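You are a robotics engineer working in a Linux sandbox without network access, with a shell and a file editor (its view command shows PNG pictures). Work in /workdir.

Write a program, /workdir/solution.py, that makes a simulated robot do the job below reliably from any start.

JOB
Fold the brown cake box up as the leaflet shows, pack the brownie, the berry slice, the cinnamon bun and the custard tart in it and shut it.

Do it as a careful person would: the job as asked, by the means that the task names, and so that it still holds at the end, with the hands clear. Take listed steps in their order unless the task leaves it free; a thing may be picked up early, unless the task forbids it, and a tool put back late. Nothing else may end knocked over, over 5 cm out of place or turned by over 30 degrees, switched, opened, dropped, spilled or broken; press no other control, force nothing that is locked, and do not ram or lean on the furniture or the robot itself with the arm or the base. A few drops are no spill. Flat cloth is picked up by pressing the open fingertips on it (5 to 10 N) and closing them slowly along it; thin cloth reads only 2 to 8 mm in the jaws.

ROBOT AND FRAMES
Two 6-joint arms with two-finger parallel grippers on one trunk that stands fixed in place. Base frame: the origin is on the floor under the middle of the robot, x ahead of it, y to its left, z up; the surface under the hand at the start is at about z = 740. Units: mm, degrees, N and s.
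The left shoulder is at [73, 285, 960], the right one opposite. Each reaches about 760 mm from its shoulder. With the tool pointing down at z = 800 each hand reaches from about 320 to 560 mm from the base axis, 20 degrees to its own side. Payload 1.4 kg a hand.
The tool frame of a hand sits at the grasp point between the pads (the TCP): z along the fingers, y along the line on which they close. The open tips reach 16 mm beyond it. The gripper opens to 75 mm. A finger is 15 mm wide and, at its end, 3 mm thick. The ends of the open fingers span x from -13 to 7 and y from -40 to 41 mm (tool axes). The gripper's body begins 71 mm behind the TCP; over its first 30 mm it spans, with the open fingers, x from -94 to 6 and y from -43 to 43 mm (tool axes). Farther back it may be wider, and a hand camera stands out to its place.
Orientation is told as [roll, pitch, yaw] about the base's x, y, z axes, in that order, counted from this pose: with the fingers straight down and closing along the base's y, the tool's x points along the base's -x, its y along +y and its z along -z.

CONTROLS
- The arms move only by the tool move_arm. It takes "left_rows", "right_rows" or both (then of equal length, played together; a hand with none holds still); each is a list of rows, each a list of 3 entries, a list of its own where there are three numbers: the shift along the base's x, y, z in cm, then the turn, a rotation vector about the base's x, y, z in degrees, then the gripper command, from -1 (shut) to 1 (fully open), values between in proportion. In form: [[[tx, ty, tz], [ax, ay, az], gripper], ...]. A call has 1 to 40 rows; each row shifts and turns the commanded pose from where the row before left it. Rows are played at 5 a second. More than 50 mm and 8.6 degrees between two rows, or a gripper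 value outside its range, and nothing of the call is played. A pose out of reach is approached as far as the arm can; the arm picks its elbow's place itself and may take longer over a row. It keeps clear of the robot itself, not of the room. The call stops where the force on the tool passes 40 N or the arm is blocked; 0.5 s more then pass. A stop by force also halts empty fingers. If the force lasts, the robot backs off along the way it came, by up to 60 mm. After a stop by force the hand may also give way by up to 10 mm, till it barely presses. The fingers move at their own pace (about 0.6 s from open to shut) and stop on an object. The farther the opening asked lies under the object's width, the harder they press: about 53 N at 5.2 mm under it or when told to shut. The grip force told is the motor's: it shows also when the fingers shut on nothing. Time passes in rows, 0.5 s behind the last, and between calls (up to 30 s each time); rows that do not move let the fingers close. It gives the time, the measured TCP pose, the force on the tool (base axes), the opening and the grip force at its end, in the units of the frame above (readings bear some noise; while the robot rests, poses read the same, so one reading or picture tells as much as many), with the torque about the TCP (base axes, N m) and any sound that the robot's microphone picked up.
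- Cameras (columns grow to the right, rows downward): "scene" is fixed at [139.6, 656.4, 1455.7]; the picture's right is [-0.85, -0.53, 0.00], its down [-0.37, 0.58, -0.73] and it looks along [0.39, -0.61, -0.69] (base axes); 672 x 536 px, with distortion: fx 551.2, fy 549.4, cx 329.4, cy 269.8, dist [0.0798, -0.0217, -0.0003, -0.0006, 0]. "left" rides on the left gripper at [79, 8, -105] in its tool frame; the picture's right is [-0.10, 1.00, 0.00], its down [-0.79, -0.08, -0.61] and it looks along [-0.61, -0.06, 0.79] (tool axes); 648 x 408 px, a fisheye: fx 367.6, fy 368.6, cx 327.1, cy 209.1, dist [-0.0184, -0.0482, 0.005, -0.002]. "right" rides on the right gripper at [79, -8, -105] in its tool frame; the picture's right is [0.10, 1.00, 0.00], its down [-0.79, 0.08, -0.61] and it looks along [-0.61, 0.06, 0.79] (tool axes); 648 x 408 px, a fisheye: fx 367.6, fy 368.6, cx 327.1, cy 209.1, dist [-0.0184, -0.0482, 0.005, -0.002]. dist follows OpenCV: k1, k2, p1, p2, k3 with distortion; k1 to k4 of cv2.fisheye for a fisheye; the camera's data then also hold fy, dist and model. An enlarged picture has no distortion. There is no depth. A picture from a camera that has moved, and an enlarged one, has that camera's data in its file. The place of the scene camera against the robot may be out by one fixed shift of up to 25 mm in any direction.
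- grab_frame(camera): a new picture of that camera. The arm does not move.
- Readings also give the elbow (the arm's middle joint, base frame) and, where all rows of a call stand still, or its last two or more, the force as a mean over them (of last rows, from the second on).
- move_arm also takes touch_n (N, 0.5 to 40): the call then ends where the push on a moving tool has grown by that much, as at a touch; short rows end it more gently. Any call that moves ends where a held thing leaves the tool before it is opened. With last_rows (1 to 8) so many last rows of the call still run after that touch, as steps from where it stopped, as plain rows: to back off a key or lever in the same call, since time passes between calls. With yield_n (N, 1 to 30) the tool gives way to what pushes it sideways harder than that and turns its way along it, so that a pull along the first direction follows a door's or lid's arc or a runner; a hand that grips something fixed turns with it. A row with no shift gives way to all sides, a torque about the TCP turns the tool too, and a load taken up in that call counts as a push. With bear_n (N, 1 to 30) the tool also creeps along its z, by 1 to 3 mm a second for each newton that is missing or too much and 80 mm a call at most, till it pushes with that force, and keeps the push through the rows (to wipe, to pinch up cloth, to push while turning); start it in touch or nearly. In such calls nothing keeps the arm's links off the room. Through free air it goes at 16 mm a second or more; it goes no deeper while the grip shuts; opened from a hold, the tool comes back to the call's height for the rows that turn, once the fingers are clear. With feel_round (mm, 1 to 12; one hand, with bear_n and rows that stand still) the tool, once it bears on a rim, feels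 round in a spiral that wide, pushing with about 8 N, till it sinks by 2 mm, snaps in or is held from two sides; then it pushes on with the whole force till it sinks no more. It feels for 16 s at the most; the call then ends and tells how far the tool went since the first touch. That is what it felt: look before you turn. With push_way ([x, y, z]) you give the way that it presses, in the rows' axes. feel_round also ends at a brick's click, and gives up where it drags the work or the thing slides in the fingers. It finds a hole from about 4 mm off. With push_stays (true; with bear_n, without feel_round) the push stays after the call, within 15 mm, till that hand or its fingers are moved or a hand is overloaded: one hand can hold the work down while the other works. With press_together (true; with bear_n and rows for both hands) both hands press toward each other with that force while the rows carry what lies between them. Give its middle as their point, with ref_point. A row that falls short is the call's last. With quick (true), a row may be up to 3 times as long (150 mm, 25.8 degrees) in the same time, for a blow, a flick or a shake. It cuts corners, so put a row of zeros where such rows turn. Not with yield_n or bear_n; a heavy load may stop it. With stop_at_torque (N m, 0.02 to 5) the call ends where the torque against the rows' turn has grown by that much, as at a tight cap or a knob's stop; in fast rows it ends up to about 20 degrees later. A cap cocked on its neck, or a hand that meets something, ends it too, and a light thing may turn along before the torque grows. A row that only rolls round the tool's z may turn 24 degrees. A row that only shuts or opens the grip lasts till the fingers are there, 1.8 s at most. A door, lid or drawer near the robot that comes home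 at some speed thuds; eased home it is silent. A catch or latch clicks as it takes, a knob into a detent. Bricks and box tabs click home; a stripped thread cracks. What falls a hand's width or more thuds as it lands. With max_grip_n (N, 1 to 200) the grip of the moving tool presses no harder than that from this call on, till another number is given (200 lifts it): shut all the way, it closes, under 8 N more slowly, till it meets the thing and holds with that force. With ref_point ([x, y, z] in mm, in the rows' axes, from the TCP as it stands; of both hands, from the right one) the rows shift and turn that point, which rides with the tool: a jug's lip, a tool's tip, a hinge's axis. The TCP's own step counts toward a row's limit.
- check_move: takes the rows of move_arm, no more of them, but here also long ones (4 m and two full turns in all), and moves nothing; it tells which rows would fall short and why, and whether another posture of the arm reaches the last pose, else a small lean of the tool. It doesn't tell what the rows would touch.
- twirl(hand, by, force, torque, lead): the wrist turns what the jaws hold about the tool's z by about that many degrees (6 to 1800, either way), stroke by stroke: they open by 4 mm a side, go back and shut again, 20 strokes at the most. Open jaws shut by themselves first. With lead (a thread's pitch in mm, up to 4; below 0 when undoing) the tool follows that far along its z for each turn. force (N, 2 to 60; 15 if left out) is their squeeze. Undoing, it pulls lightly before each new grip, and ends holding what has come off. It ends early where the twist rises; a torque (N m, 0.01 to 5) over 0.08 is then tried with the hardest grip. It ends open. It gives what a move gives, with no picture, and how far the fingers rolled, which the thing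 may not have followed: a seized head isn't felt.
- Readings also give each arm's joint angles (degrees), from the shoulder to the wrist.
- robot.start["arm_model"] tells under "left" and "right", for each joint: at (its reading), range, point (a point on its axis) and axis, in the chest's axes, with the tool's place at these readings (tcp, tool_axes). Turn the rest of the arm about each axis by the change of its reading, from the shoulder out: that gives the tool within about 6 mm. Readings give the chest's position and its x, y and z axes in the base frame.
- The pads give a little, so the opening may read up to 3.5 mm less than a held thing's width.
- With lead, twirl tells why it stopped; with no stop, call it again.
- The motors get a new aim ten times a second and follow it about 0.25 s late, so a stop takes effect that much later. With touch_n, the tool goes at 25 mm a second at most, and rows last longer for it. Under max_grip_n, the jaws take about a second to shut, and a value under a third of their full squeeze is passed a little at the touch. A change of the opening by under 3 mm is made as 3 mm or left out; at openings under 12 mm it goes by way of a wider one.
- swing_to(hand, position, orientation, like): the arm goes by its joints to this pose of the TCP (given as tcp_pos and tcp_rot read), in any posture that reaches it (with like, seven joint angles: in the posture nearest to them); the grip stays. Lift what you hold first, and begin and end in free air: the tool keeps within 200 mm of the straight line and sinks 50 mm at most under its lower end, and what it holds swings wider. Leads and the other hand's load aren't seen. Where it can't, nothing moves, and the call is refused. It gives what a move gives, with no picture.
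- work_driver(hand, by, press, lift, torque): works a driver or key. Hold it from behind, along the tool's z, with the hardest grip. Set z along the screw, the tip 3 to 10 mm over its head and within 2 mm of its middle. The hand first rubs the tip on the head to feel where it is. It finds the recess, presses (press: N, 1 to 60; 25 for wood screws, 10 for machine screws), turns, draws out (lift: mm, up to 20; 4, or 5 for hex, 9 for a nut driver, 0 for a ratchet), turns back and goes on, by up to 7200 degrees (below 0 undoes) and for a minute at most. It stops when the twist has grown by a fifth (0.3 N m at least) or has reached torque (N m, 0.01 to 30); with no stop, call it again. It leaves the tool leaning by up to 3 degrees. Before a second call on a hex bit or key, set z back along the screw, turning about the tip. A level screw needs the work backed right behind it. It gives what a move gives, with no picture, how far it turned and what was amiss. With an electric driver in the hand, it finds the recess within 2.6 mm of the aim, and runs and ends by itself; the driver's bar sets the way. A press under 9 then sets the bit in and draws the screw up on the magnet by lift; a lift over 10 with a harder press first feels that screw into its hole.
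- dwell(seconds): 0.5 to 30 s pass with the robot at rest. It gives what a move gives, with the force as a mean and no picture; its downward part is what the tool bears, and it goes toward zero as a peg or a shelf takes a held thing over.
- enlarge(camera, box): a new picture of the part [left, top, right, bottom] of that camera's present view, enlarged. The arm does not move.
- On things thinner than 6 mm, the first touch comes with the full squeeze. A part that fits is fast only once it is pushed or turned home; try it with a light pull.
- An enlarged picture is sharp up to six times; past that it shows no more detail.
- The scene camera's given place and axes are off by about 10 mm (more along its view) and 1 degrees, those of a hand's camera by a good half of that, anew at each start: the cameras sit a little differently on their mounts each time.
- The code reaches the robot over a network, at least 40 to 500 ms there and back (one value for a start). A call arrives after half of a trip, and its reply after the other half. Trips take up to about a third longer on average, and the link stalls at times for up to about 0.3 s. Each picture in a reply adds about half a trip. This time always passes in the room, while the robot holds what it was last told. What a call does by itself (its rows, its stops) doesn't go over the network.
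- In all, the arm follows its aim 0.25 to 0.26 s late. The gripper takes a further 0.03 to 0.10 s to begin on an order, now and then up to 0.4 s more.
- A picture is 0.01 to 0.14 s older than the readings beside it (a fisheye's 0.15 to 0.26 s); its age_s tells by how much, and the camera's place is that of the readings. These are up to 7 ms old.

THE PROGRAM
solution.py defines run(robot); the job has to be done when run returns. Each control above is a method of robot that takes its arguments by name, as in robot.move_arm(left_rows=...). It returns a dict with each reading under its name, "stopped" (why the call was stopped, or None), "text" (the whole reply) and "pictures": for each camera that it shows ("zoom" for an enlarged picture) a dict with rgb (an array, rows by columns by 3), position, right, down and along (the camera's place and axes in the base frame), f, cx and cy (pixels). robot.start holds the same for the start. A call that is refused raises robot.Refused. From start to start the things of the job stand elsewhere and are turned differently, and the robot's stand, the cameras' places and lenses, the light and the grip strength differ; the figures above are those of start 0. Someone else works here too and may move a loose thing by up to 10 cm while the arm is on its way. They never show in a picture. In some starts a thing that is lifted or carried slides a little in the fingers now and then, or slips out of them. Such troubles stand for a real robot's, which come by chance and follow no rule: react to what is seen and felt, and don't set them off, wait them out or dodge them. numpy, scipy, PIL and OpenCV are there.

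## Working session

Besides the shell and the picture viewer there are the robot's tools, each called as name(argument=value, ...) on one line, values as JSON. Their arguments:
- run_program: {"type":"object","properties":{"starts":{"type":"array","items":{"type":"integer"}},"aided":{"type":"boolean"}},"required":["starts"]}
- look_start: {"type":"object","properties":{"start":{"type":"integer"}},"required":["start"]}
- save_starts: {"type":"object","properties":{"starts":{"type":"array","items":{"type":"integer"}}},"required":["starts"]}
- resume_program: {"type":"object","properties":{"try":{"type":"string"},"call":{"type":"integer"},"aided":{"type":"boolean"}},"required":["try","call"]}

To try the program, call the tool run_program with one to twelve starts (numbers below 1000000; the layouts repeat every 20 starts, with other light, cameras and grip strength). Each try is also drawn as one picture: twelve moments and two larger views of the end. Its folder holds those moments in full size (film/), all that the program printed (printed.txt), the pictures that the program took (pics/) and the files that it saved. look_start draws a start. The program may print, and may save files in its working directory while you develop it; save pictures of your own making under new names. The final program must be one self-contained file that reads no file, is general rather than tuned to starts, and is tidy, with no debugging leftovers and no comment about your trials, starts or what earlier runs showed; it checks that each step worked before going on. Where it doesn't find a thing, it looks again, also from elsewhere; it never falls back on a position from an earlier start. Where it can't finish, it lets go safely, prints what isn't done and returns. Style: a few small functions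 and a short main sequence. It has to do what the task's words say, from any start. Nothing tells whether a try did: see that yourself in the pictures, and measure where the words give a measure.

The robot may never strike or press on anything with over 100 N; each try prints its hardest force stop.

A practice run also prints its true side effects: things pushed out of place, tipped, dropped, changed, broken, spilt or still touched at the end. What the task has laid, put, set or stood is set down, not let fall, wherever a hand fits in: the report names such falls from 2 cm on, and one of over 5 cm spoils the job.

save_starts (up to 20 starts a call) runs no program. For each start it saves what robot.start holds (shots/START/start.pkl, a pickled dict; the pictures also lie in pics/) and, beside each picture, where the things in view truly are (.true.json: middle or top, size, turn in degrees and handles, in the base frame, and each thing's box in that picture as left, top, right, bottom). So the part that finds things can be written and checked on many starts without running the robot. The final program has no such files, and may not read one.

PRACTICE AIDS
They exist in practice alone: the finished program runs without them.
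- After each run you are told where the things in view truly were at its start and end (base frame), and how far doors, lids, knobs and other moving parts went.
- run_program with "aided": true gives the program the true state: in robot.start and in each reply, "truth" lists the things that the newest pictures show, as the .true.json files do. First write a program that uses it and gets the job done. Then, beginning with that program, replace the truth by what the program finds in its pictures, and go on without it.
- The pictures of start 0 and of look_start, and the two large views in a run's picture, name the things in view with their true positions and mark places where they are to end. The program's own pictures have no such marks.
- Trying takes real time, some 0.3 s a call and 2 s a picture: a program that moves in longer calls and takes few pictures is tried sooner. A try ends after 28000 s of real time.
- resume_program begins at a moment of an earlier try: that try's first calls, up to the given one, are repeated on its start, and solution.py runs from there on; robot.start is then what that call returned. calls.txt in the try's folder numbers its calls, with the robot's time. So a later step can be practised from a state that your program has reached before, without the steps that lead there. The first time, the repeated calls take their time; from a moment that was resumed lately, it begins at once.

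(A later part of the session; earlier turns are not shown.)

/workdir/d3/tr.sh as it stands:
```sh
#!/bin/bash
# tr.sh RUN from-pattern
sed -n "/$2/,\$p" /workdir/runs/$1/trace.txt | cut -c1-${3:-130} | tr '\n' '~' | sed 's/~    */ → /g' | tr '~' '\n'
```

run_program(starts=[91,75,76,78,66,100,110,111,115,116], aided=true)

```text
start 91: the program ran to its end; ended at 1505 s after 621 calls; force stops 0; side effects: none; picture: runs/090_start91/film.png
truly, at the start (base frame, mm): brown cake box middle [282.0, 141.0, 741.0], turned -10.0 degrees; brownie middle [297.0, -278.0, 759.0], turned 138.0 degrees; brown cake box inside top [282.0, 143.0, 743.0], turned -10.0 degrees; berry slice middle [234.0, -215.0, 759.0], turned 132.0 degrees; cinnamon bun middle [363.0, -211.0, 761.0], turned 155.0 degrees; custard tart middle [300.0, -150.0, 759.0], turned 135.0 degrees; brown cake box front wall middle [261.0, 25.0, 741.0], turned to -0.0 degrees (shut 90.0, open 0.0); brown cake box wall top middle [256.0, -3.0, 741.0], turned to -0.0 degrees (shut 90.0, open 0.0); brown cake box inner wall middle [251.0, -31.0, 741.0], turned to 0.0 degrees (shut 90.0, open 0.0); brown cake box right front ear middle [372.0, 6.0, 741.0], turned to -0.0 degrees (shut 90.0, open 0.0); serving slate middle [298.0, -213.0, 744.0], turned 135.0 degrees; brown cake box left front ear middle [151.0, 45.0, 741.0], turned to -0.0 degrees (shut 90.0, open 0.0); brown cake box right side middle [392.0, 121.0, 741.0], turned to 0.0 degrees (shut 90.0, open 0.0); brown cake box left side middle [171.0, 161.0, 741.0], turned to 0.0 degrees (shut 90.0, open 0.0); brown cake box back wall middle [302.0, 256.0, 741.0], turned to -0.0 degrees (shut 90.0, open 0.0); brown cake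 box right back ear middle [413.0, 236.0, 741.0], turned to 0.0 degrees (shut 90.0, open 0.0)
truly, at the end (base frame, mm): brown cake box middle [404.0, 83.0, 741.0], turned -17.0 degrees; brownie middle [361.0, 61.0, 754.0], turned -107.0 degrees; brown cake box inside top [405.0, 85.0, 743.0], turned -17.0 degrees; berry slice middle [234.0, -215.0, 759.0], turned 132.0 degrees; cinnamon bun middle [377.0, 126.0, 756.0], turned -56.0 degrees; custard tart middle [446.0, 109.0, 754.0], turned 163.0 degrees; serving slate middle [298.0, -213.0, 744.0], turned 135.0 degrees; brown cake box wall top middle [379.0, -1.0, 793.0], turned to 83.4 degrees (shut 90.0, open 0.0); brown cake box front wall middle [378.0, -5.0, 767.0], turned to 89.5 degrees (shut 90.0, open 0.0); brown cake box inner wall middle [380.0, 2.0, 768.0], turned to 95.8 degrees (shut 90.0, open 0.0); brown cake box left lid wing middle [377.0, 269.0, 842.0], turned to 97.9 degrees (shut 90.0, open 0.0); brown cake box lid flap middle [467.0, 292.0, 922.0], turned to 60.1 degrees (shut 90.0, open 0.0); brown cake box lid middle [458.0, 260.0, 829.0], turned to 44.7 degrees (shut 90.0, open 0.0); brown cake box left side middle [321.0, 108.0, 767.0], turned to 89.8 degrees (shut 90.0, open 0.0); brown cake box right side middle [487.0, 58.0, 767.0], turned to 89.0 degrees (shut 90.0, open 0.0); brown cake box left back ear middle [374.0, 184.0, 767.0], turned to 91.4 degrees (shut 90.0, open 0.0)
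truly, parts that move: brown cake box front wall turns from 90 (shut) to 0 (open) degrees: -0 at the start, -0 to 90.7 on the way, 89.5 at the end; brown cake box wall top turns from 90 (shut) to 0 (open) degrees: -0 at the start, -0 to 98.4 on the way, 83.4 at the end; brown cake box inner wall turns from 90 (shut) to 0 (open) degrees: 0 at the start, 0 to 109.5 on the way, 95.8 at the end; brown cake box right front ear turns from 90 (shut) to 0 (open) degrees: -0 at the start, -24.2 to 161 on the way, 89.6 at the end; brown cake box left front ear turns from 90 (shut) to 0 (open) degrees: -0 at the start, -1 to 164.5 on the way, 89.6 at the end; brown cake box right side turns from 90 (shut) to 0 (open) degrees: 0 at the start, 0 to 148.8 on the way, 89 at the end; brown cake box left side turns from 90 (shut) to 0 (open) degrees: 0 at the start, 0 to 134.7 on the way, 89.8 at the end; brown cake box back wall turns from 90 (shut) to 0 (open) degrees: -0 at the start, -1.1 to 90.5 on the way, 14.8 at the end
a 0s b 504s c 709s d 834s e 921s f 1148s | 11 retries CRASH Trouble('could not pack the cakes') [('pack_cakes', 1771)] T[404 83 741 -17.0 ]

start 75: the program ran to its end; ended at 1270 s after 634 calls; force stops 0; side effects: none; picture: runs/090_start75/film.png
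truly, at the start (base frame, mm): brown cake box middle [407.0, 178.0, 741.0], turned 9.0 degrees; brownie middle [573.0, -217.0, 759.0], turned 178.0 degrees; brown cake box inside top [407.0, 180.0, 743.0], turned 9.0 degrees; berry slice middle [484.0, -211.0, 759.0], turned 172.0 degrees; cinnamon bun middle [579.0, -124.0, 761.0], turned -165.0 degrees; custard tart middle [491.0, -119.0, 759.0], turned 175.0 degrees; brown cake box left side middle [297.0, 161.0, 741.0], turned to 0.0 degrees (shut 90.0, open 0.0); brown cake box left front ear middle [315.0, 45.0, 741.0], turned to -0.0 degrees (shut 90.0, open 0.0); brown cake box left back ear middle [279.0, 276.0, 741.0], turned to 0.0 degrees (shut 90.0, open 0.0); brown cake box front wall middle [425.0, 62.0, 741.0], turned to -0.0 degrees (shut 90.0, open 0.0); brown cake box wall top middle [430.0, 34.0, 741.0], turned to -0.0 degrees (shut 90.0, open 0.0); brown cake box inner wall middle [434.0, 6.0, 741.0], turned to 0.0 degrees (shut 90.0, open 0.0); brown cake box back wall middle [389.0, 294.0, 741.0], turned to -0.0 degrees (shut 90.0, open 0.0); brown cake box right side middle [518.0, 196.0, 741.0], turned to 0.0 degrees (shut 90.0, open 0.0); brown cake box right front ear middle [536.0, 80.0, 741.0], turned to -0.0 degrees (shut 90.0, open 0.0); brown cake box left lid wing middle [271.0, 392.0, 741.0], turned to 0.0 degrees (shut 90.0, open 0.0)
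truly, at the end (base frame, mm): brown cake box inside top [380.0, 69.0, 743.0], turned -29.0 degrees; brown cake box lid middle [383.0, 73.0, 789.0], turned to 94.5 degrees (shut 90.0, open 0.0); brown cake box left lid wing middle [312.0, 110.0, 769.0], turned to 95.8 degrees (shut 90.0, open 0.0); brown cake box back wall middle [424.0, 148.0, 767.0], turned to 87.7 degrees (shut 90.0, open 0.0); brown cake box left side middle [304.0, 109.0, 767.0], turned to 90.9 degrees (shut 90.0, open 0.0); brown cake box wall top middle [336.0, -10.0, 793.0], turned to 84.2 degrees (shut 90.0, open 0.0); brown cake box lid flap middle [340.0, -3.0, 765.0], turned to 85.3 degrees (shut 90.0, open 0.0); brown cake box right side middle [455.0, 25.0, 767.0], turned to 89.6 degrees (shut 90.0, open 0.0); brown cake box inner wall middle [338.0, -7.0, 768.0], turned to 95.0 degrees (shut 90.0, open 0.0); brown cake box front wall middle [334.0, -13.0, 767.0], turned to 89.5 degrees (shut 90.0, open 0.0); leaflet middle [723.0, 209.0, 873.0], turned -96.0 degrees; serving slate middle [532.0, -168.0, 744.0], turned 175.0 degrees
truly, parts that move: brown cake box left side turns from 90 (shut) to 0 (open) degrees: 0 at the start, 0 to 134.5 on the way, 90.9 at the end; brown cake box left front ear turns from 90 (shut) to 0 (open) degrees: -0 at the start, -0.7 to 163.8 on the way, 89.6 at the end; brown cake box left back ear turns from 90 (shut) to 0 (open) degrees: 0 at the start, -0.7 to 165.3 on the way, 89.5 at the end; brown cake box front wall turns from 90 (shut) to 0 (open) degrees: -0 at the start, -0 to 90.6 on the way, 89.5 at the end; brown cake box wall top turns from 90 (shut) to 0 (open) degrees: -0 at the start, -0 to 98.5 on the way, 84.2 at the end; brown cake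 box inner wall turns from 90 (shut) to 0 (open) degrees: 0 at the start, 0 to 109 on the way, 95 at the end; brown cake box back wall turns from 90 (shut) to 0 (open) degrees: -0 at the start, -0.7 to 90.5 on the way, 87.7 at the end; brown cake box right side turns from 90 (shut) to 0 (open) degrees: 0 at the start, 0 to 149.1 on the way, 89.6 at the end
a 0s b 369s c 566s d 663s e 739s f 918s g 1096s h 1270s | 0 retries

start 76: the program ran to its end; ended at 1173 s after 551 calls; force stops 1, the hardest at 44 N; side effects: none; picture: runs/090_start76/film.png
truly, at the start (base frame, mm): brown cake box middle [338.0, 130.0, 741.0], turned -20.0 degrees; brownie middle [301.0, -254.0, 759.0], turned 14.0 degrees; brown cake box inside top [339.0, 132.0, 743.0], turned -20.0 degrees; berry slice middle [388.0, -236.0, 759.0], turned 8.0 degrees; cinnamon bun middle [321.0, -346.0, 761.0], turned 31.0 degrees; custard tart middle [407.0, -327.0, 759.0], turned 11.0 degrees; brown cake box wall top middle [289.0, -8.0, 741.0], turned to -0.0 degrees (shut 90.0, open 0.0); brown cake box inner wall middle [280.0, -35.0, 741.0], turned to 0.0 degrees (shut 90.0, open 0.0); brown cake box front wall middle [299.0, 19.0, 741.0], turned to -0.0 degrees (shut 90.0, open 0.0); brown cake box left front ear middle [193.0, 57.0, 741.0], turned to -0.0 degrees (shut 90.0, open 0.0); serving slate middle [354.0, -290.0, 744.0], turned 11.0 degrees; brown cake box right front ear middle [404.0, -18.0, 741.0], turned to -0.0 degrees (shut 90.0, open 0.0); brown cake box left side middle [233.0, 168.0, 741.0], turned to 0.0 degrees (shut 90.0, open 0.0); brown cake box right side middle [444.0, 92.0, 741.0], turned to 0.0 degrees (shut 90.0, open 0.0); brown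 cake box back wall middle [378.0, 240.0, 741.0], turned to -0.0 degrees (shut 90.0, open 0.0); brown cake box left back ear middle [272.0, 278.0, 741.0], turned to 0.0 degrees (shut 90.0, open 0.0)
truly, at the end (base frame, mm): brown cake box left lid wing middle [290.0, 129.0, 769.0], turned to 95.9 degrees (shut 90.0, open 0.0); brown cake box left side middle [282.0, 128.0, 767.0], turned to 89.6 degrees (shut 90.0, open 0.0); brown cake box lid middle [363.0, 96.0, 789.0], turned to 94.5 degrees (shut 90.0, open 0.0); brown cake box left back ear middle [347.0, 195.0, 767.0], turned to 89.5 degrees (shut 90.0, open 0.0); brown cake box wall top middle [321.0, 10.0, 793.0], turned to 82.5 degrees (shut 90.0, open 0.0); brown cake box back wall middle [401.0, 173.0, 767.0], turned to 87.7 degrees (shut 90.0, open 0.0); brown cake box inner wall middle [323.0, 14.0, 768.0], turned to 96.6 degrees (shut 90.0, open 0.0); brown cake box lid flap middle [325.0, 18.0, 765.0], turned to 85.3 degrees (shut 90.0, open 0.0); brown cake box front wall middle [319.0, 7.0, 767.0], turned to 89.5 degrees (shut 90.0, open 0.0); brown cake box right side middle [438.0, 52.0, 767.0], turned to 89.6 degrees (shut 90.0, open 0.0); serving slate middle [354.0, -290.0, 744.0], turned 11.0 degrees; leaflet middle [660.0, 147.0, 873.0], turned -102.0 degrees
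truly, parts that move: brown cake box wall top turns from 90 (shut) to 0 (open) degrees: -0 at the start, -0 to 96.8 on the way, 82.5 at the end; brown cake box inner wall turns from 90 (shut) to 0 (open) degrees: 0 at the start, 0 to 109.2 on the way, 96.6 at the end; brown cake box front wall turns from 90 (shut) to 0 (open) degrees: -0 at the start, -0 to 90.8 on the way, 89.5 at the end; brown cake box left front ear turns from 90 (shut) to 0 (open) degrees: -0 at the start, -0 to 165.2 on the way, 89.6 at the end; brown cake box right front ear turns from 90 (shut) to 0 (open) degrees: -0 at the start, -23.7 to 163.3 on the way, 89.6 at the end; brown cake box left side turns from 90 (shut) to 0 (open) degrees: 0 at the start, 0 to 129.5 on the way, 89.6 at the end; brown cake box right side turns from 90 (shut) to 0 (open) degrees: 0 at the start, 0 to 148.7 on the way, 89.6 at the end; brown cake box back wall turns from 90 (shut) to 0 (open) degrees: -0 at the start, -1.6 to 90.5 on the way, 87.7 at the end
a 0s b 378s c 544s d 640s e 715s f 919s g 1098s h 1173s | 1 retries

start 78: the program ran to its end; ended at 1669 s after 709 calls; force stops 0; side effects: none; picture: runs/090_start78/film.png
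truly, at the start (base frame, mm): brown cake box middle [376.0, 256.0, 741.0], turned 8.0 degrees; brownie middle [597.0, -202.0, 759.0], turned -157.0 degrees; brown cake box inside top [376.0, 258.0, 743.0], turned 8.0 degrees; berry slice middle [513.0, -233.0, 759.0], turned -163.0 degrees; cinnamon bun middle [564.0, -114.0, 761.0], turned -140.0 degrees; custard tart middle [482.0, -145.0, 759.0], turned -160.0 degrees; brown cake box left front ear middle [281.0, 124.0, 741.0], turned to -0.0 degrees (shut 90.0, open 0.0); brown cake box front wall middle [392.0, 140.0, 741.0], turned to -0.0 degrees (shut 90.0, open 0.0); brown cake box wall top middle [396.0, 111.0, 741.0], turned to -0.0 degrees (shut 90.0, open 0.0); brown cake box inner wall middle [400.0, 83.0, 741.0], turned to 0.0 degrees (shut 90.0, open 0.0); brown cake box left side middle [265.0, 241.0, 741.0], turned to 0.0 degrees (shut 90.0, open 0.0); brown cake box right front ear middle [503.0, 155.0, 741.0], turned to -0.0 degrees (shut 90.0, open 0.0); brown cake box right side middle [487.0, 271.0, 741.0], turned to 0.0 degrees (shut 90.0, open 0.0); brown cake box left back ear middle [249.0, 356.0, 741.0], turned to 0.0 degrees (shut 90.0, open 0.0); brown cake box back wall middle [360.0, 372.0, 741.0], turned to -0.0 degrees (shut 90.0, open 0.0); brown cake box right back ear middle [471.0, 387.0, 741.0], turned to 0.0 degrees (shut 90.0, open 0.0)
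truly, at the end (base frame, mm): brown cake box left back ear middle [355.0, 169.0, 767.0], turned to 89.5 degrees (shut 90.0, open 0.0); brown cake box left lid wing middle [293.0, 109.0, 769.0], turned to 95.2 degrees (shut 90.0, open 0.0); brown cake box left side middle [285.0, 108.0, 767.0], turned to 89.6 degrees (shut 90.0, open 0.0); brown cake box back wall middle [407.0, 143.0, 767.0], turned to 87.7 degrees (shut 90.0, open 0.0); brown cake box lid middle [363.0, 70.0, 789.0], turned to 94.5 degrees (shut 90.0, open 0.0); brown cake box wall top middle [314.0, -12.0, 793.0], turned to 83.3 degrees (shut 90.0, open 0.0); brown cake box inner wall middle [316.0, -9.0, 768.0], turned to 95.9 degrees (shut 90.0, open 0.0); brown cake box front wall middle [312.0, -15.0, 767.0], turned to 89.5 degrees (shut 90.0, open 0.0); brown cake box right side middle [434.0, 19.0, 767.0], turned to 89.6 degrees (shut 90.0, open 0.0); leaflet middle [697.0, 238.0, 873.0], turned -101.0 degrees
truly, parts that move: brown cake box left front ear turns from 90 (shut) to 0 (open) degrees: -0 at the start, -0 to 163.1 on the way, 89.6 at the end; brown cake box front wall turns from 90 (shut) to 0 (open) degrees: -0 at the start, -0 to 90.6 on the way, 89.5 at the end; brown cake box wall top turns from 90 (shut) to 0 (open) degrees: -0 at the start, -0 to 98 on the way, 83.3 at the end; brown cake box inner wall turns from 90 (shut) to 0 (open) degrees: 0 at the start, 0 to 108.1 on the way, 95.9 at the end; brown cake box left side turns from 90 (shut) to 0 (open) degrees: 0 at the start, 0 to 130.7 on the way, 89.6 at the end; brown cake box right front ear turns from 90 (shut) to 0 (open) degrees: -0 at the start, -23.1 to 162.8 on the way, 89.6 at the end; brown cake box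 right side turns from 90 (shut) to 0 (open) degrees: 0 at the start, 0 to 148.5 on the way, 89.6 at the end; brown cake box left back ear turns from 90 (shut) to 0 (open) degrees: 0 at the start, 0 to 162.9 on the way, 89.5 at the end
a 0s b 509s c 778s d 890s e 972s f 1161s g 1387s h 1669s | 1 retries

start 66: the program ran to its end; ended at 1433 s after 569 calls; force stops 0; side effects: none; picture: runs/090_start66/film.png
truly, at the start (base frame, mm): brown cake box middle [374.0, 293.0, 741.0], turned -22.0 degrees; brownie middle [354.0, -113.0, 759.0], turned 72.0 degrees; brown cake box inside top [375.0, 295.0, 743.0], turned -22.0 degrees; berry slice middle [384.0, -29.0, 759.0], turned 66.0 degrees; cinnamon bun middle [442.0, -145.0, 761.0], turned 89.0 degrees; custard tart middle [471.0, -62.0, 759.0], turned 69.0 degrees; brown cake box wall top middle [319.0, 158.0, 741.0], turned to -0.0 degrees (shut 90.0, open 0.0); brown cake box inner wall middle [309.0, 132.0, 741.0], turned to 0.0 degrees (shut 90.0, open 0.0); brown cake box front wall middle [330.0, 185.0, 741.0], turned to -0.0 degrees (shut 90.0, open 0.0); brown cake box left front ear middle [226.0, 227.0, 741.0], turned to -0.0 degrees (shut 90.0, open 0.0); brown cake box right front ear middle [434.0, 142.0, 741.0], turned to -0.0 degrees (shut 90.0, open 0.0); brown cake box left side middle [270.0, 336.0, 741.0], turned to 0.0 degrees (shut 90.0, open 0.0); brown cake box right side middle [478.0, 251.0, 741.0], turned to 0.0 degrees (shut 90.0, open 0.0); brown cake box back wall middle [418.0, 402.0, 741.0], turned to -0.0 degrees (shut 90.0, open 0.0); serving slate middle [413.0, -87.0, 744.0], turned 69.0 degrees; brown cake box left back ear middle [314.0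, 444.0, 741.0], turned to 0.0 degrees (shut 90.0, open 0.0)
truly, at the end (base frame, mm): brown cake box left back ear middle [364.0, 241.0, 767.0], turned to 89.5 degrees (shut 90.0, open 0.0); brown cake box back wall middle [417.0, 219.0, 767.0], turned to 87.7 degrees (shut 90.0, open 0.0); brown cake box left lid wing middle [307.0, 176.0, 769.0], turned to 96.7 degrees (shut 90.0, open 0.0); brown cake box lid middle [379.0, 142.0, 789.0], turned to 94.5 degrees (shut 90.0, open 0.0); brown cake box left side middle [299.0, 175.0, 767.0], turned to 89.8 degrees (shut 90.0, open 0.0); brown cake box right side middle [453.0, 97.0, 767.0], turned to 89.6 degrees (shut 90.0, open 0.0); brown cake box wall top middle [336.0, 57.0, 793.0], turned to 84.6 degrees (shut 90.0, open 0.0); brown cake box inner wall middle [338.0, 60.0, 768.0], turned to 94.5 degrees (shut 90.0, open 0.0); brown cake box front wall middle [335.0, 54.0, 767.0], turned to 89.5 degrees (shut 90.0, open 0.0); leaflet middle [674.0, 176.0, 873.0], turned -92.0 degrees
truly, parts that move: brown cake box wall top turns from 90 (shut) to 0 (open) degrees: -0 at the start, -0 to 98.4 on the way, 84.6 at the end; brown cake box inner wall turns from 90 (shut) to 0 (open) degrees: 0 at the start, 0 to 107.9 on the way, 94.5 at the end; brown cake box front wall turns from 90 (shut) to 0 (open) degrees: -0 at the start, -0 to 90.6 on the way, 89.5 at the end; brown cake box left front ear turns from 90 (shut) to 0 (open) degrees: -0 at the start, -0 to 162.7 on the way, 89.6 at the end; brown cake box right front ear turns from 90 (shut) to 0 (open) degrees: -0 at the start, -24.1 to 161.2 on the way, 89.6 at the end; brown cake box left side turns from 90 (shut) to 0 (open) degrees: 0 at the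 start, 0 to 129.8 on the way, 89.8 at the end; brown cake box right side turns from 90 (shut) to 0 (open) degrees: 0 at the start, 0 to 148.8 on the way, 89.6 at the end; brown cake box back wall turns from 90 (shut) to 0 (open) degrees: -0 at the start, -0.9 to 90.5 on the way, 87.7 at the end
a 0s b 527s c 719s d 844s e 928s f 1124s g 1344s h 1432s | 1 retries

start 100: the program ran to its end; ended at 1340 s after 754 calls; force stops 0; side effects: none; picture: runs/090_start100/film.png
truly, at the start (base frame, mm): brown cake box middle [326.0, 50.0, 741.0], turned -36.0 degrees; brownie middle [448.0, -179.0, 759.0], turned -60.0 degrees; brown cake box inside top [327.0, 51.0, 743.0], turned -36.0 degrees; berry slice middle [490.0, -258.0, 759.0], turned -66.0 degrees; cinnamon bun middle [365.0, -223.0, 761.0], turned -43.0 degrees; custard tart middle [407.0, -300.0, 759.0], turned -63.0 degrees; serving slate middle [428.0, -240.0, 744.0], turned -63.0 degrees; brown cake box front wall middle [258.0, -46.0, 741.0], turned to -0.0 degrees (shut 90.0, open 0.0); brown cake box left side middle [235.0, 115.0, 741.0], turned to 0.0 degrees (shut 90.0, open 0.0); brown cake box left front ear middle [167.0, 20.0, 741.0], turned to -0.0 degrees (shut 90.0, open 0.0); brown cake box wall top middle [241.0, -69.0, 741.0], turned to -0.0 degrees (shut 90.0, open 0.0); brown cake box right front ear middle [349.0, -111.0, 741.0], turned to -0.0 degrees (shut 90.0, open 0.0); brown cake box inner wall middle [224.0, -92.0, 741.0], turned to 0.0 degrees (shut 90.0, open 0.0); brown cake box right side middle [417.0, -16.0, 741.0], turned to 0.0 degrees (shut 90.0, open 0.0); brown cake box back wall middle [395.0, 145.0, 741.0], turned to -0.0 degrees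 (shut 90.0, open 0.0); brown cake box left back ear middle [304.0, 210.0, 741.0], turned to 0.0 degrees (shut 90.0, open 0.0)
truly, at the end (base frame, mm): brown cake box middle [392.0, 170.0, 742.0], turned 5.0 degrees; brownie middle [448.0, -179.0, 759.0], turned -60.0 degrees; brown cake box inside top [392.0, 172.0, 743.0], turned 5.0 degrees; berry slice middle [490.0, -258.0, 759.0], turned -66.0 degrees; cinnamon bun middle [365.0, -223.0, 761.0], turned -43.0 degrees; custard tart middle [407.0, -300.0, 759.0], turned -63.0 degrees; brown cake box left back ear middle [317.0, 255.0, 774.0], turned to 85.8 degrees (shut 90.0, open 0.0); brown cake box left side middle [298.0, 162.0, 766.0], turned to 72.8 degrees (shut 90.0, open 0.0); brown cake box right back ear middle [443.0, 266.0, 768.0], turned to 84.1 degrees (shut 90.0, open 0.0); brown cake box back wall middle [382.0, 287.0, 742.0], turned to -0.0 degrees (shut 90.0, open 0.0); brown cake box left front ear middle [334.0, 75.0, 775.0], turned to 86.7 degrees (shut 90.0, open 0.0); brown cake box inner wall middle [401.0, 66.0, 800.0], turned to 73.4 degrees (shut 90.0, open 0.0); brown cake box right side middle [479.0, 178.0, 767.0], turned to 86.9 degrees (shut 90.0, open 0.0); brown cake box left lid wing middle [270.0, 393.0, 742.0], turned to 0.5 degrees (shut 90.0, open 0.0); brown cake box lid middle [372.0, 399.0, 741.0], turned to 0.0 degrees (shut 90.0, open 0.0); brown cake box front wall middle [401.0, 63.0, 761.0], turned to 49.4 degrees (shut 90.0, open 0.0)
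truly, parts that move: brown cake box front wall turns from 90 (shut) to 0 (open) degrees: -0 at the start, -0 to 90.7 on the way, 49.4 at the end; brown cake box left side turns from 90 (shut) to 0 (open) degrees: 0 at the start, 0 to 129.3 on the way, 72.8 at the end; brown cake box left front ear turns from 90 (shut) to 0 (open) degrees: -0 at the start, -0 to 165.1 on the way, 86.7 at the end; brown cake box wall top turns from 90 (shut) to 0 (open) degrees: -0 at the start, -4.9 to 98.1 on the way, 25.4 at the end; brown cake box right front ear turns from 90 (shut) to 0 (open) degrees: -0 at the start, -22.9 to 163.3 on the way, 85 at the end; brown cake box inner wall turns from 90 (shut) to 0 (open) degrees: 0 at the start, 0 to 128.8 on the way, 73.4 at the end; brown cake box right side turns from 90 (shut) to 0 (open) degrees: 0 at the start, 0 to 148.3 on the way, 86.9 at the end; brown cake box back wall turns from 90 (shut) to 0 (open) degrees: -0 at the start, -0.9 to 0.4 on the way, -0 at the end
a 0s b 470s c 605s | 2 retries CRASH Trouble('could not fold the front wall') [('raise_front', 1479), ('until', 1093)] T[392 170 742 5.0 side-=73 rim=25 ear+-=85 inner=73]

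start 110: the program ran to its end; ended at 1395 s after 710 calls; force stops 0; side effects: none; picture: runs/090_start110/film.png
truly, at the start (base frame, mm): brown cake box middle [368.0, 164.0, 741.0], turned 2.0 degrees; brownie middle [612.0, -214.0, 759.0], turned -116.0 degrees; brown cake box inside top [368.0, 166.0, 743.0], turned 2.0 degrees; berry slice middle [570.0, -293.0, 759.0], turned -122.0 degrees; cinnamon bun middle [529.0, -170.0, 761.0], turned -99.0 degrees; custard tart middle [488.0, -248.0, 759.0], turned -119.0 degrees; brown cake box left front ear middle [260.0, 43.0, 741.0], turned to -0.0 degrees (shut 90.0, open 0.0); brown cake box front wall middle [372.0, 47.0, 741.0], turned to -0.0 degrees (shut 90.0, open 0.0); brown cake box wall top middle [373.0, 18.0, 741.0], turned to -0.0 degrees (shut 90.0, open 0.0); brown cake box inner wall middle [374.0, -10.0, 741.0], turned to -0.0 degrees (shut 90.0, open 0.0); brown cake box left side middle [256.0, 160.0, 741.0], turned to 0.0 degrees (shut 90.0, open 0.0); brown cake box right front ear middle [484.0, 51.0, 741.0], turned to -0.0 degrees (shut 90.0, open 0.0); brown cake box left back ear middle [252.0, 277.0, 741.0], turned to 0.0 degrees (shut 90.0, open 0.0); brown cake box right side middle [480.0, 168.0, 741.0], turned to 0.0 degrees (shut 90.0, open 0.0); brown cake box back wall middle [364.0, 282.0, 741.0], turned to -0.0 degrees (shut 90.0, open 0.0); serving slate middle [550.0, -232.0, 744.0], turned -119.0 degrees
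truly, at the end (base frame, mm): brown cake box middle [384.0, 91.0, 741.0], turned -27.0 degrees; brown cake box inside top [384.0, 93.0, 743.0], turned -27.0 degrees; brown cake box lid middle [387.0, 98.0, 789.0], turned to 94.5 degrees (shut 90.0, open 0.0); brown cake box left back ear middle [373.0, 196.0, 767.0], turned to 89.5 degrees (shut 90.0, open 0.0); brown cake box left lid wing middle [315.0, 132.0, 769.0], turned to 95.7 degrees (shut 90.0, open 0.0); brown cake box back wall middle [426.0, 174.0, 767.0], turned to 87.7 degrees (shut 90.0, open 0.0); brown cake box left side middle [307.0, 131.0, 767.0], turned to 90.2 degrees (shut 90.0, open 0.0); brown cake box wall top middle [343.0, 13.0, 793.0], turned to 83.1 degrees (shut 90.0, open 0.0); brown cake box lid flap middle [347.0, 20.0, 765.0], turned to 85.3 degrees (shut 90.0, open 0.0); brown cake box inner wall middle [345.0, 16.0, 768.0], turned to 96.0 degrees (shut 90.0, open 0.0); brown cake box right side middle [461.0, 52.0, 767.0], turned to 89.6 degrees (shut 90.0, open 0.0); brown cake box front wall middle [342.0, 10.0, 767.0], turned to 89.5 degrees (shut 90.0, open 0.0); leaflet middle [765.0, 130.0, 873.0], turned -82.0 degrees
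truly, parts that move: brown cake box left front ear turns from 90 (shut) to 0 (open) degrees: -0 at the start, -0.2 to 162.9 on the way, 89.6 at the end; brown cake box front wall turns from 90 (shut) to 0 (open) degrees: -0 at the start, -0 to 90.8 on the way, 89.5 at the end; brown cake box wall top turns from 90 (shut) to 0 (open) degrees: -0 at the start, -0 to 98.4 on the way, 83.1 at the end; brown cake box inner wall turns from 90 (shut) to 0 (open) degrees: -0 at the start, -0 to 109 on the way, 96 at the end; brown cake box left side turns from 90 (shut) to 0 (open) degrees: 0 at the start, 0 to 134.2 on the way, 90.2 at the end; brown cake box right front ear turns from 90 (shut) to 0 (open) degrees: -0 at the start, -26.9 to 161.9 on the way, 89.6 at the end; brown cake box left back ear turns from 90 (shut) to 0 (open) degrees: 0 at the start, -0.2 to 165.2 on the way, 89.5 at the end; brown cake box right side turns from 90 (shut) to 0 (open) degrees: 0 at the start, 0 to 150.2 on the way, 89.6 at the end
a 0s b 535s c 744s d 890s e 963s f 1107s g 1308s h 1395s | 2 retries

start 111: the program ran to its end; ended at 1416 s after 585 calls; force stops 0; side effects: none; picture: runs/090_start111/film.png
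truly, at the start (base frame, mm): brown cake box middle [282.0, 141.0, 741.0], turned -10.0 degrees; brownie middle [297.0, -278.0, 759.0], turned 138.0 degrees; brown cake box inside top [282.0, 143.0, 743.0], turned -10.0 degrees; berry slice middle [234.0, -215.0, 759.0], turned 132.0 degrees; cinnamon bun middle [363.0, -211.0, 761.0], turned 155.0 degrees; custard tart middle [300.0, -150.0, 759.0], turned 135.0 degrees; brown cake box front wall middle [261.0, 25.0, 741.0], turned to -0.0 degrees (shut 90.0, open 0.0); serving slate middle [298.0, -213.0, 744.0], turned 135.0 degrees; brown cake box wall top middle [256.0, -3.0, 741.0], turned to -0.0 degrees (shut 90.0, open 0.0); brown cake box inner wall middle [251.0, -31.0, 741.0], turned to 0.0 degrees (shut 90.0, open 0.0); brown cake box right front ear middle [372.0, 6.0, 741.0], turned to -0.0 degrees (shut 90.0, open 0.0); brown cake box left front ear middle [151.0, 45.0, 741.0], turned to -0.0 degrees (shut 90.0, open 0.0); brown cake box right side middle [392.0, 121.0, 741.0], turned to 0.0 degrees (shut 90.0, open 0.0); brown cake box left side middle [171.0, 161.0, 741.0], turned to 0.0 degrees (shut 90.0, open 0.0); brown cake box back wall middle [302.0, 256.0, 741.0], turned to -0.0 degrees (shut 90.0, open 0.0); brown cake box right back ear middle [413.0, 236.0, 741.0], turned to 0.0 degrees (shut 90.0, open 0.0)
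truly, at the end (base frame, mm): brown cake box middle [379.0, 114.0, 741.0], turned -26.0 degrees; brown cake box inside top [380.0, 115.0, 743.0], turned -26.0 degrees; brown cake box lid middle [382.0, 120.0, 789.0], turned to 94.5 degrees (shut 90.0, open 0.0); brown cake box left lid wing middle [309.0, 152.0, 769.0], turned to 97.8 degrees (shut 90.0, open 0.0); brown cake box back wall middle [419.0, 197.0, 767.0], turned to 87.7 degrees (shut 90.0, open 0.0); brown cake box left side middle [301.0, 152.0, 767.0], turned to 89.6 degrees (shut 90.0, open 0.0); brown cake box wall top middle [340.0, 34.0, 793.0], turned to 84.5 degrees (shut 90.0, open 0.0); brown cake box lid flap middle [344.0, 42.0, 765.0], turned to 85.3 degrees (shut 90.0, open 0.0); brown cake box inner wall middle [342.0, 37.0, 768.0], turned to 94.7 degrees (shut 90.0, open 0.0); brown cake box right side middle [457.0, 76.0, 767.0], turned to 89.6 degrees (shut 90.0, open 0.0); brown cake box front wall middle [338.0, 31.0, 767.0], turned to 89.5 degrees (shut 90.0, open 0.0); leaflet middle [667.0, 151.0, 873.0], turned -79.0 degrees; serving slate middle [298.0, -213.0, 744.0], turned 135.0 degrees
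truly, parts that move: brown cake box front wall turns from 90 (shut) to 0 (open) degrees: -0 at the start, -0 to 90.6 on the way, 89.5 at the end; brown cake box wall top turns from 90 (shut) to 0 (open) degrees: -0 at the start, -0 to 98 on the way, 84.5 at the end; brown cake box inner wall turns from 90 (shut) to 0 (open) degrees: 0 at the start, 0 to 108.9 on the way, 94.7 at the end; brown cake box right front ear turns from 90 (shut) to 0 (open) degrees: -0 at the start, -24.2 to 163.2 on the way, 89.6 at the end; brown cake box left front ear turns from 90 (shut) to 0 (open) degrees: -0 at the start, -0 to 163.8 on the way, 89.6 at the end; brown cake box right side turns from 90 (shut) to 0 (open) degrees: 0 at the start, 0 to 148.8 on the way, 89.6 at the end; brown cake box left side turns from 90 (shut) to 0 (open) degrees: 0 at the start, 0 to 132.6 on the way, 89.6 at the end; brown cake box back wall turns from 90 (shut) to 0 (open) degrees: -0 at the start, -1.2 to 90.5 on the way, 87.7 at the end
a 0s b 535s c 699s d 822s e 907s f 1104s g 1318s h 1416s | 1 retries

start 115: the program ran to its end; ended at 1651 s after 674 calls; force stops 0; side effects: none; picture: runs/090_start115/film.png
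truly, at the start (base frame, mm): brown cake box middle [407.0, 178.0, 741.0], turned 9.0 degrees; brownie middle [573.0, -217.0, 759.0], turned 178.0 degrees; brown cake box inside top [407.0, 180.0, 743.0], turned 9.0 degrees; berry slice middle [484.0, -211.0, 759.0], turned 172.0 degrees; cinnamon bun middle [579.0, -124.0, 761.0], turned -165.0 degrees; custard tart middle [491.0, -119.0, 759.0], turned 175.0 degrees; brown cake box left front ear middle [315.0, 45.0, 741.0], turned to -0.0 degrees (shut 90.0, open 0.0); brown cake box left side middle [297.0, 161.0, 741.0], turned to 0.0 degrees (shut 90.0, open 0.0); brown cake box front wall middle [425.0, 62.0, 741.0], turned to -0.0 degrees (shut 90.0, open 0.0); brown cake box wall top middle [430.0, 34.0, 741.0], turned to -0.0 degrees (shut 90.0, open 0.0); brown cake box inner wall middle [434.0, 6.0, 741.0], turned to 0.0 degrees (shut 90.0, open 0.0); serving slate middle [532.0, -168.0, 744.0], turned 175.0 degrees; brown cake box left back ear middle [279.0, 276.0, 741.0], turned to 0.0 degrees (shut 90.0, open 0.0); brown cake box back wall middle [389.0, 294.0, 741.0], turned to -0.0 degrees (shut 90.0, open 0.0); brown cake box right front ear middle [536.0, 80.0, 741.0], turned to -0.0 degrees (shut 90.0, open 0.0); brown cake box right side middle [518.0, 196.0, 741.0], turned to 0.0 degrees (shut 90.0, open 0.0)
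truly, at the end (base frame, mm): brown cake box middle [379.0, 59.0, 741.0], turned -30.0 degrees; brown cake box inside top [380.0, 60.0, 743.0], turned -30.0 degrees; brown cake box lid middle [383.0, 65.0, 789.0], turned to 94.5 degrees (shut 90.0, open 0.0); brown cake box left lid wing middle [312.0, 103.0, 769.0], turned to 96.7 degrees (shut 90.0, open 0.0); brown cake box back wall middle [426.0, 139.0, 767.0], turned to 87.7 degrees (shut 90.0, open 0.0); brown cake box left side middle [304.0, 102.0, 767.0], turned to 89.6 degrees (shut 90.0, open 0.0); brown cake box wall top middle [335.0, -18.0, 793.0], turned to 86.0 degrees (shut 90.0, open 0.0); brown cake box lid flap middle [339.0, -11.0, 765.0], turned to 85.3 degrees (shut 90.0, open 0.0); brown cake box inner wall middle [337.0, -14.0, 768.0], turned to 93.2 degrees (shut 90.0, open 0.0); brown cake box right side middle [454.0, 15.0, 767.0], turned to 89.6 degrees (shut 90.0, open 0.0); brown cake box front wall middle [333.0, -21.0, 767.0], turned to 89.5 degrees (shut 90.0, open 0.0); leaflet middle [723.0, 209.0, 873.0], turned -96.0 degrees; serving slate middle [532.0, -168.0, 744.0], turned 175.0 degrees
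truly, parts that move: brown cake box left front ear turns from 90 (shut) to 0 (open) degrees: -0 at the start, -0.4 to 162.5 on the way, 89.6 at the end; brown cake box left side turns from 90 (shut) to 0 (open) degrees: 0 at the start, 0 to 134.4 on the way, 89.6 at the end; brown cake box front wall turns from 90 (shut) to 0 (open) degrees: -0 at the start, -0 to 90.6 on the way, 89.5 at the end; brown cake box wall top turns from 90 (shut) to 0 (open) degrees: -0 at the start, -0 to 98 on the way, 86 at the end; brown cake box inner wall turns from 90 (shut) to 0 (open) degrees: 0 at the start, 0 to 103.3 on the way, 93.2 at the end; brown cake box left back ear turns from 90 (shut) to 0 (open) degrees: 0 at the start, -0.4 to 165.6 on the way, 89.5 at the end; brown cake box back wall turns from 90 (shut) to 0 (open) degrees: -0 at the start, -1.1 to 90.5 on the way, 87.7 at the end; brown cake box right front ear turns from 90 (shut) to 0 (open) degrees: -0 at the start, -25 to 161.8 on the way, 89.6 at the end
a 0s b 481s c 750s d 868s e 958s f 1196s g 1452s h 1650s | 1 retries

start 116: the program ran to its end; ended at 1254 s after 590 calls; force stops 2, the hardest at 40 N; side effects: none; picture: runs/090_start116/film.png
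truly, at the start (base frame, mm): brown cake box middle [338.0, 130.0, 741.0], turned -20.0 degrees; brownie middle [301.0, -254.0, 759.0], turned 14.0 degrees; brown cake box inside top [339.0, 131.0, 743.0], turned -20.0 degrees; berry slice middle [388.0, -236.0, 759.0], turned 8.0 degrees; cinnamon bun middle [320.0, -346.0, 761.0], turned 31.0 degrees; custard tart middle [406.0, -327.0, 759.0], turned 11.0 degrees; brown cake box inner wall middle [280.0, -35.0, 741.0], turned to 0.0 degrees (shut 90.0, open 0.0); brown cake box wall top middle [289.0, -8.0, 741.0], turned to -0.0 degrees (shut 90.0, open 0.0); brown cake box front wall middle [299.0, 19.0, 741.0], turned to -0.0 degrees (shut 90.0, open 0.0); serving slate middle [354.0, -290.0, 744.0], turned 11.0 degrees; brown cake box left front ear middle [193.0, 57.0, 741.0], turned to -0.0 degrees (shut 90.0, open 0.0); brown cake box right front ear middle [404.0, -19.0, 741.0], turned to -0.0 degrees (shut 90.0, open 0.0); brown cake box left side middle [233.0, 168.0, 741.0], turned to 0.0 degrees (shut 90.0, open 0.0); brown cake box right side middle [444.0, 92.0, 741.0], turned to 0.0 degrees (shut 90.0, open 0.0); brown cake box back wall middle [378.0, 240.0, 741.0], turned to -0.0 degrees (shut 90.0, open 0.0); brown cake box left back ear middle [272.0, 277.0, 741.0], turned to 0.0 degrees (shut 90.0, open 0.0)
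truly, at the end (base frame, mm): brown cake box left lid wing middle [298.0, 125.0, 769.0], turned to 95.7 degrees (shut 90.0, open 0.0); brown cake box left side middle [290.0, 124.0, 767.0], turned to 89.6 degrees (shut 90.0, open 0.0); brown cake box back wall middle [410.0, 167.0, 767.0], turned to 87.7 degrees (shut 90.0, open 0.0); brown cake box lid middle [370.0, 91.0, 789.0], turned to 94.5 degrees (shut 90.0, open 0.0); brown cake box wall top middle [327.0, 6.0, 793.0], turned to 82.5 degrees (shut 90.0, open 0.0); brown cake box inner wall middle [328.0, 9.0, 768.0], turned to 96.6 degrees (shut 90.0, open 0.0); brown cake box front wall middle [325.0, 3.0, 767.0], turned to 89.5 degrees (shut 90.0, open 0.0); brown cake box right side middle [444.0, 45.0, 767.0], turned to 89.6 degrees (shut 90.0, open 0.0); serving slate middle [354.0, -290.0, 744.0], turned 11.0 degrees; leaflet middle [660.0, 147.0, 873.0], turned -102.0 degrees
truly, parts that move: brown cake box inner wall turns from 90 (shut) to 0 (open) degrees: 0 at the start, 0 to 104.6 on the way, 96.6 at the end; brown cake box wall top turns from 90 (shut) to 0 (open) degrees: -0 at the start, -0 to 97.1 on the way, 82.5 at the end; brown cake box front wall turns from 90 (shut) to 0 (open) degrees: -0 at the start, -0 to 90.7 on the way, 89.5 at the end; brown cake box left front ear turns from 90 (shut) to 0 (open) degrees: -0 at the start, -0 to 164.6 on the way, 89.6 at the end; brown cake box right front ear turns from 90 (shut) to 0 (open) degrees: -0 at the start, -24 to 160.8 on the way, 89.6 at the end; brown cake box left side turns from 90 (shut) to 0 (open) degrees: 0 at the start, 0 to 132.5 on the way, 89.6 at the end; brown cake box right side turns from 90 (shut) to 0 (open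) degrees: 0 at the start, 0 to 149 on the way, 89.6 at the end; brown cake box back wall turns from 90 (shut) to 0 (open) degrees: -0 at the start, -1.9 to 90.5 on the way, 87.7 at the end
a 0s b 450s c 620s d 716s e 789s f 990s g 1181s h 1253s | 2 retries
```

```bash
cd /workdir; echo "### 91"; d3/tr.sh 090_start91 "mark f" 170 | head -50; echo "### 100"; d3/tr.sh 090_start100 "mark c" 150 | head -24; echo "### 110"; d3/tr.sh 090_start110 "mark c" 150 | sed '/mark d/,$d'; grep -H "Another\|  ! " runs/090_start{75,76,78,66,111,115,116}/trace.txt | grep -v click | cut -c9-200
```

```text
### 91
== mark f call 486 1148s T[411 185 741 10.0 rim=85 back=30 wing+=98 wing-=98 tuck=60]
  place room -8 [430. 105. -17.]
  room 16 (30, 150)
  cinnamon bun off [ 0.1 -2.3] (30, 150)
  grip [  34. -343.   19.] w46.8/3 F [ 0.  1. -1.] T[432 120 741 -16.0 inner=95 back=15 lid=45]
  put [-36.  39.  15.] w46.8/3 F [ 2.  4. -0.] T[432 120 741 -16.0 ]
  room 12 (40, 0, -1)
  place room 9 [410.  80. -17.]
  room 28 (25, 0)
  custard tart off [7.4 1.1] (25, 0)
  grip [ -30. -249.   19.] w46.8/3 F [0. 0. 0.] T[404 83 741 -17.0 ]
  put [35. 39. 15.] w46.8/3 F [ 0. -0. -0.] T[404 83 741 -17.0 ]
  room 26 (10, 180)
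  brownie off [4.2 1.3] (10, 180)
  grip [   6. -377.   19.] w46.3/2 F [-0. -0. -1.] T[404 83 741 -17.0 ]
  put [-35. -30.  12.] w46.6/3 F [-0. -0. -2.] T[404 83 741 -17.0 ]
  room -4 (10, 0)
  ! 1329 ["right hand out of reach: row 18 (row 18: the arm would meet the robot's body; short by 4.0 mm and 5.0 degrees)"]
Another try to pack a cake: the right arm did not get through.
  ! 1346 ["right hand out of reach: row 18 (row 18: the arm would meet the robot's body; short by 3.0 mm and 5.0 degrees)"]
Another try to pack a cake: the right arm did not get through.
  ! 1364 ["right hand out of reach: row 19 (row 19: the arm would meet the robot's body; short by 2.0 mm and 4.0 degrees)"]
Another try to pack a cake: the right arm did not get through.
  ! 1381 ["right hand out of reach: row 18 (row 18: the arm would meet the robot's body; short by 4.0 mm and 5.0 degrees)"]
Another try to pack a cake: the right arm did not get through.
  ! 1398 ["right hand out of reach: row 18 (row 18: the arm would meet the robot's body; short by 3.0 mm and 5.0 degrees)"]
Another try to pack a cake: the right arm did not get through.
  ! 1416 ["right hand out of reach: row 18 (row 18: the arm would meet the robot's body; short by 3.0 mm and 5.0 degrees)"]
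Another try to pack a cake: the right arm did not get through.
  ! 1433 ["right hand out of reach: row 18 (row 18: the arm would meet the robot's body; short by 4.0 mm and 5.0 degrees)"]
Another try to pack a cake: the right arm did not get through.
  ! 1450 ["right hand out of reach: row 18 (row 18: the arm would meet the robot's body; short by 3.0 mm and 5.0 degrees)"]
Another try to pack a cake: the right arm did not get through.
  ! 1468 ["right hand out of reach: row 18 (row 18: the arm would meet the robot's body; short by 3.0 mm and 5.0 degrees)"]
Another try to pack a cake: the right arm did not get through.
  ! 1485 ["right hand out of reach: row 17 (row 17: the arm would meet the robot's body; short by 2.0 mm and 4.0 degrees)"]
Another try to pack a cake: the right arm did not get through.
  ! 1502 ["right hand out of reach: row 18 (row 18: the arm would meet the robot's body; short by 3.0 mm and 5.0 degrees)"]
Another try to pack a cake: the right arm did not get through.
CRASH Trouble('could not pack the cakes') [('pack_cakes', 1771)] T[404 83 741 -17.0 ]
### 100
== mark c call 279 605s T[387 198 742 -8.0 side-=70 ear--=87 ear+-=85 ear-+=86 ear++=85]
  place room 32 [370. 170.   5.]
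  room 25 (10, -1, -35, 1) → front=18/16 
  room 29 (50, 25, 1) (15, -1, 15)
  65/6/5 86/6/5 91/18/12 91/54/12 91/82/10 90/98/15 90/98/41 90/98/59
Another try to fold the front wall: spoilt on purpose. → front=90/52 rim=15/57 inner=18/31 
  52/57/31 52/57/31 52/57/31 59/62/32 61/40/74 69/12/108 76/11/108 76/10/108
  closed w40.3 85 16 117 89 90.3
  middle -16.6 tilt -3.0
Another try to fold the front wall: the front wall did not close. → front=78/52 rim=26/25 inner=26/73 
  52/25/73 58/25/73 82/25/73 82/25/73 85/31/79 85/37/91 88/45/102 89/52/111
  closed w8.9 90 61 119 88 90.5
  middle -2.1 tilt 0.1
  rim [ 21. -88.  59.] w0.0/37 F [ 1. -1. -5.] T[368 168 741 6.0 front=50 side-=90 rim=33 inner=87 side+=88]
  rim [ -8. -84.  58.] w0.0/37 F [ 2.  2. -6.] T[368 168 741 6.0 ear+-=88]
  rim [ 21. -89.  58.] w0.0/36 F [ 0. -1. -5.] T[368 168 741 6.0 ] → front=45/48 rim=44/25 inner=56/73 
  48/25/73 58/25/73 81/25/73 83/25/73 85/31/79 85/37/90 88/46/102 89/52/111
  closed w8.9 90 60 119 88 90.5
  middle -2.3 tilt 0.2
  rim [ 21. -87.  57.] w0.0/37 F [ 4.  2. -6.] T[373 168 741 6.0 ]
  rim [ -9. -85.  58.] w0.0/36 F [ 2.  1. -6.] T[373 169 741 6.0 front=45 inner=89]
  rim [ 20. -90.  58.] w0.0/36 F [-1. -1. -5.] T[373 169 741 6.0 front=38 inner=92] → front=70/41 rim=93/25 inner=63/73 ?front 
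  room 24 (50, 25, 1) (0, -1, 15)
  41/25/73 62/25/73 82/25/73 81/25/73 84/31/80 84/37/90 88/46/102 89/52/111
### 110
== mark c call 392 744s T[427 213 742 -11.0 ear--=85 side-=71 ear+-=84 ear-+=89 ear++=88]
  place room 29 [370. 170.   5.]
  room 26 (0, -1, -35, 1) → front=17/16 
  room 27 (50, 25, 1) (15, -1, 15)
  65/7/5 87/6/5 91/22/12 91/61/12 91/85/10 90/98/15 90/98/40 90/98/59
Another try to fold the front wall: spoilt on purpose. → front=44/52 rim=64/57 inner=31/32 ear+-=84/86 
  51/56/32 56/56/32 80/56/32 81/56/32 86/68/34 87/78/43 88/87/54 90/97/62
  closed w9.1 90 76 104 89 90.4
  middle -2.3 tilt -0.2
  ! 878 ['heard: click, click']
  rim [ 21. -88.  58.] w0.0/37 F [-3. -2. -5.] T[387 159 741 5.0 ear--=90 front=90 rim=81 inner=98 side-=90 ear+-=90] → front=90/90 rim=82/81 inner=98/98 side-=90/90 ear--=90/90 ear+-=90/90 
_start76/trace.txt:  ! 57 ['stopped in row 2: the force at 44 N']
_start76/trace.txt:Another try to raise the right side wall: the left hand ran into something.
_start76/trace.txt:  ! 930 ["right hand out of reach: row 8 (row 8: the arm would meet the robot's body; short by 13.0 mm and 0.0 degrees)"]
_start78/trace.txt:  ! 1175 ["right hand out of reach: row 9 (row 9: the arm would meet the robot's body; short by 8.0 mm and 0.0 degrees)"]
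_start78/trace.txt:Another try to pack a cake: the brownie is not where it was.
_start66/trace.txt:Another try to pack a cake: the brownie is not where it was.
_start111/trace.txt:  ! 975 ["left hand out of reach: row 1 (row 1: the arm can't take that pose from this posture; short by 0.0 mm and 4.0 degrees)"]
_start111/trace.txt:Another try to pack a cake: the cinnamon bun is not where it was.
_start115/trace.txt:Another try to pack a cake: the custard tart is not in the hand.
_start116/trace.txt:  ! 90 ['stopped in row 1: the force at 40 N']
_start116/trace.txt:Another try to raise the right side wall: the left hand ran into something.
_start116/trace.txt:  ! 151 ['stopped in row 2: the force at 40 N']
_start116/trace.txt:Another try to raise the right side wall: the left hand ran into something.
_start116/trace.txt:  ! 1002 ["right hand out of reach: row 8 (row 8: the arm would meet the robot's body; short by 3.0 mm and 0.0 degrees)"]
```

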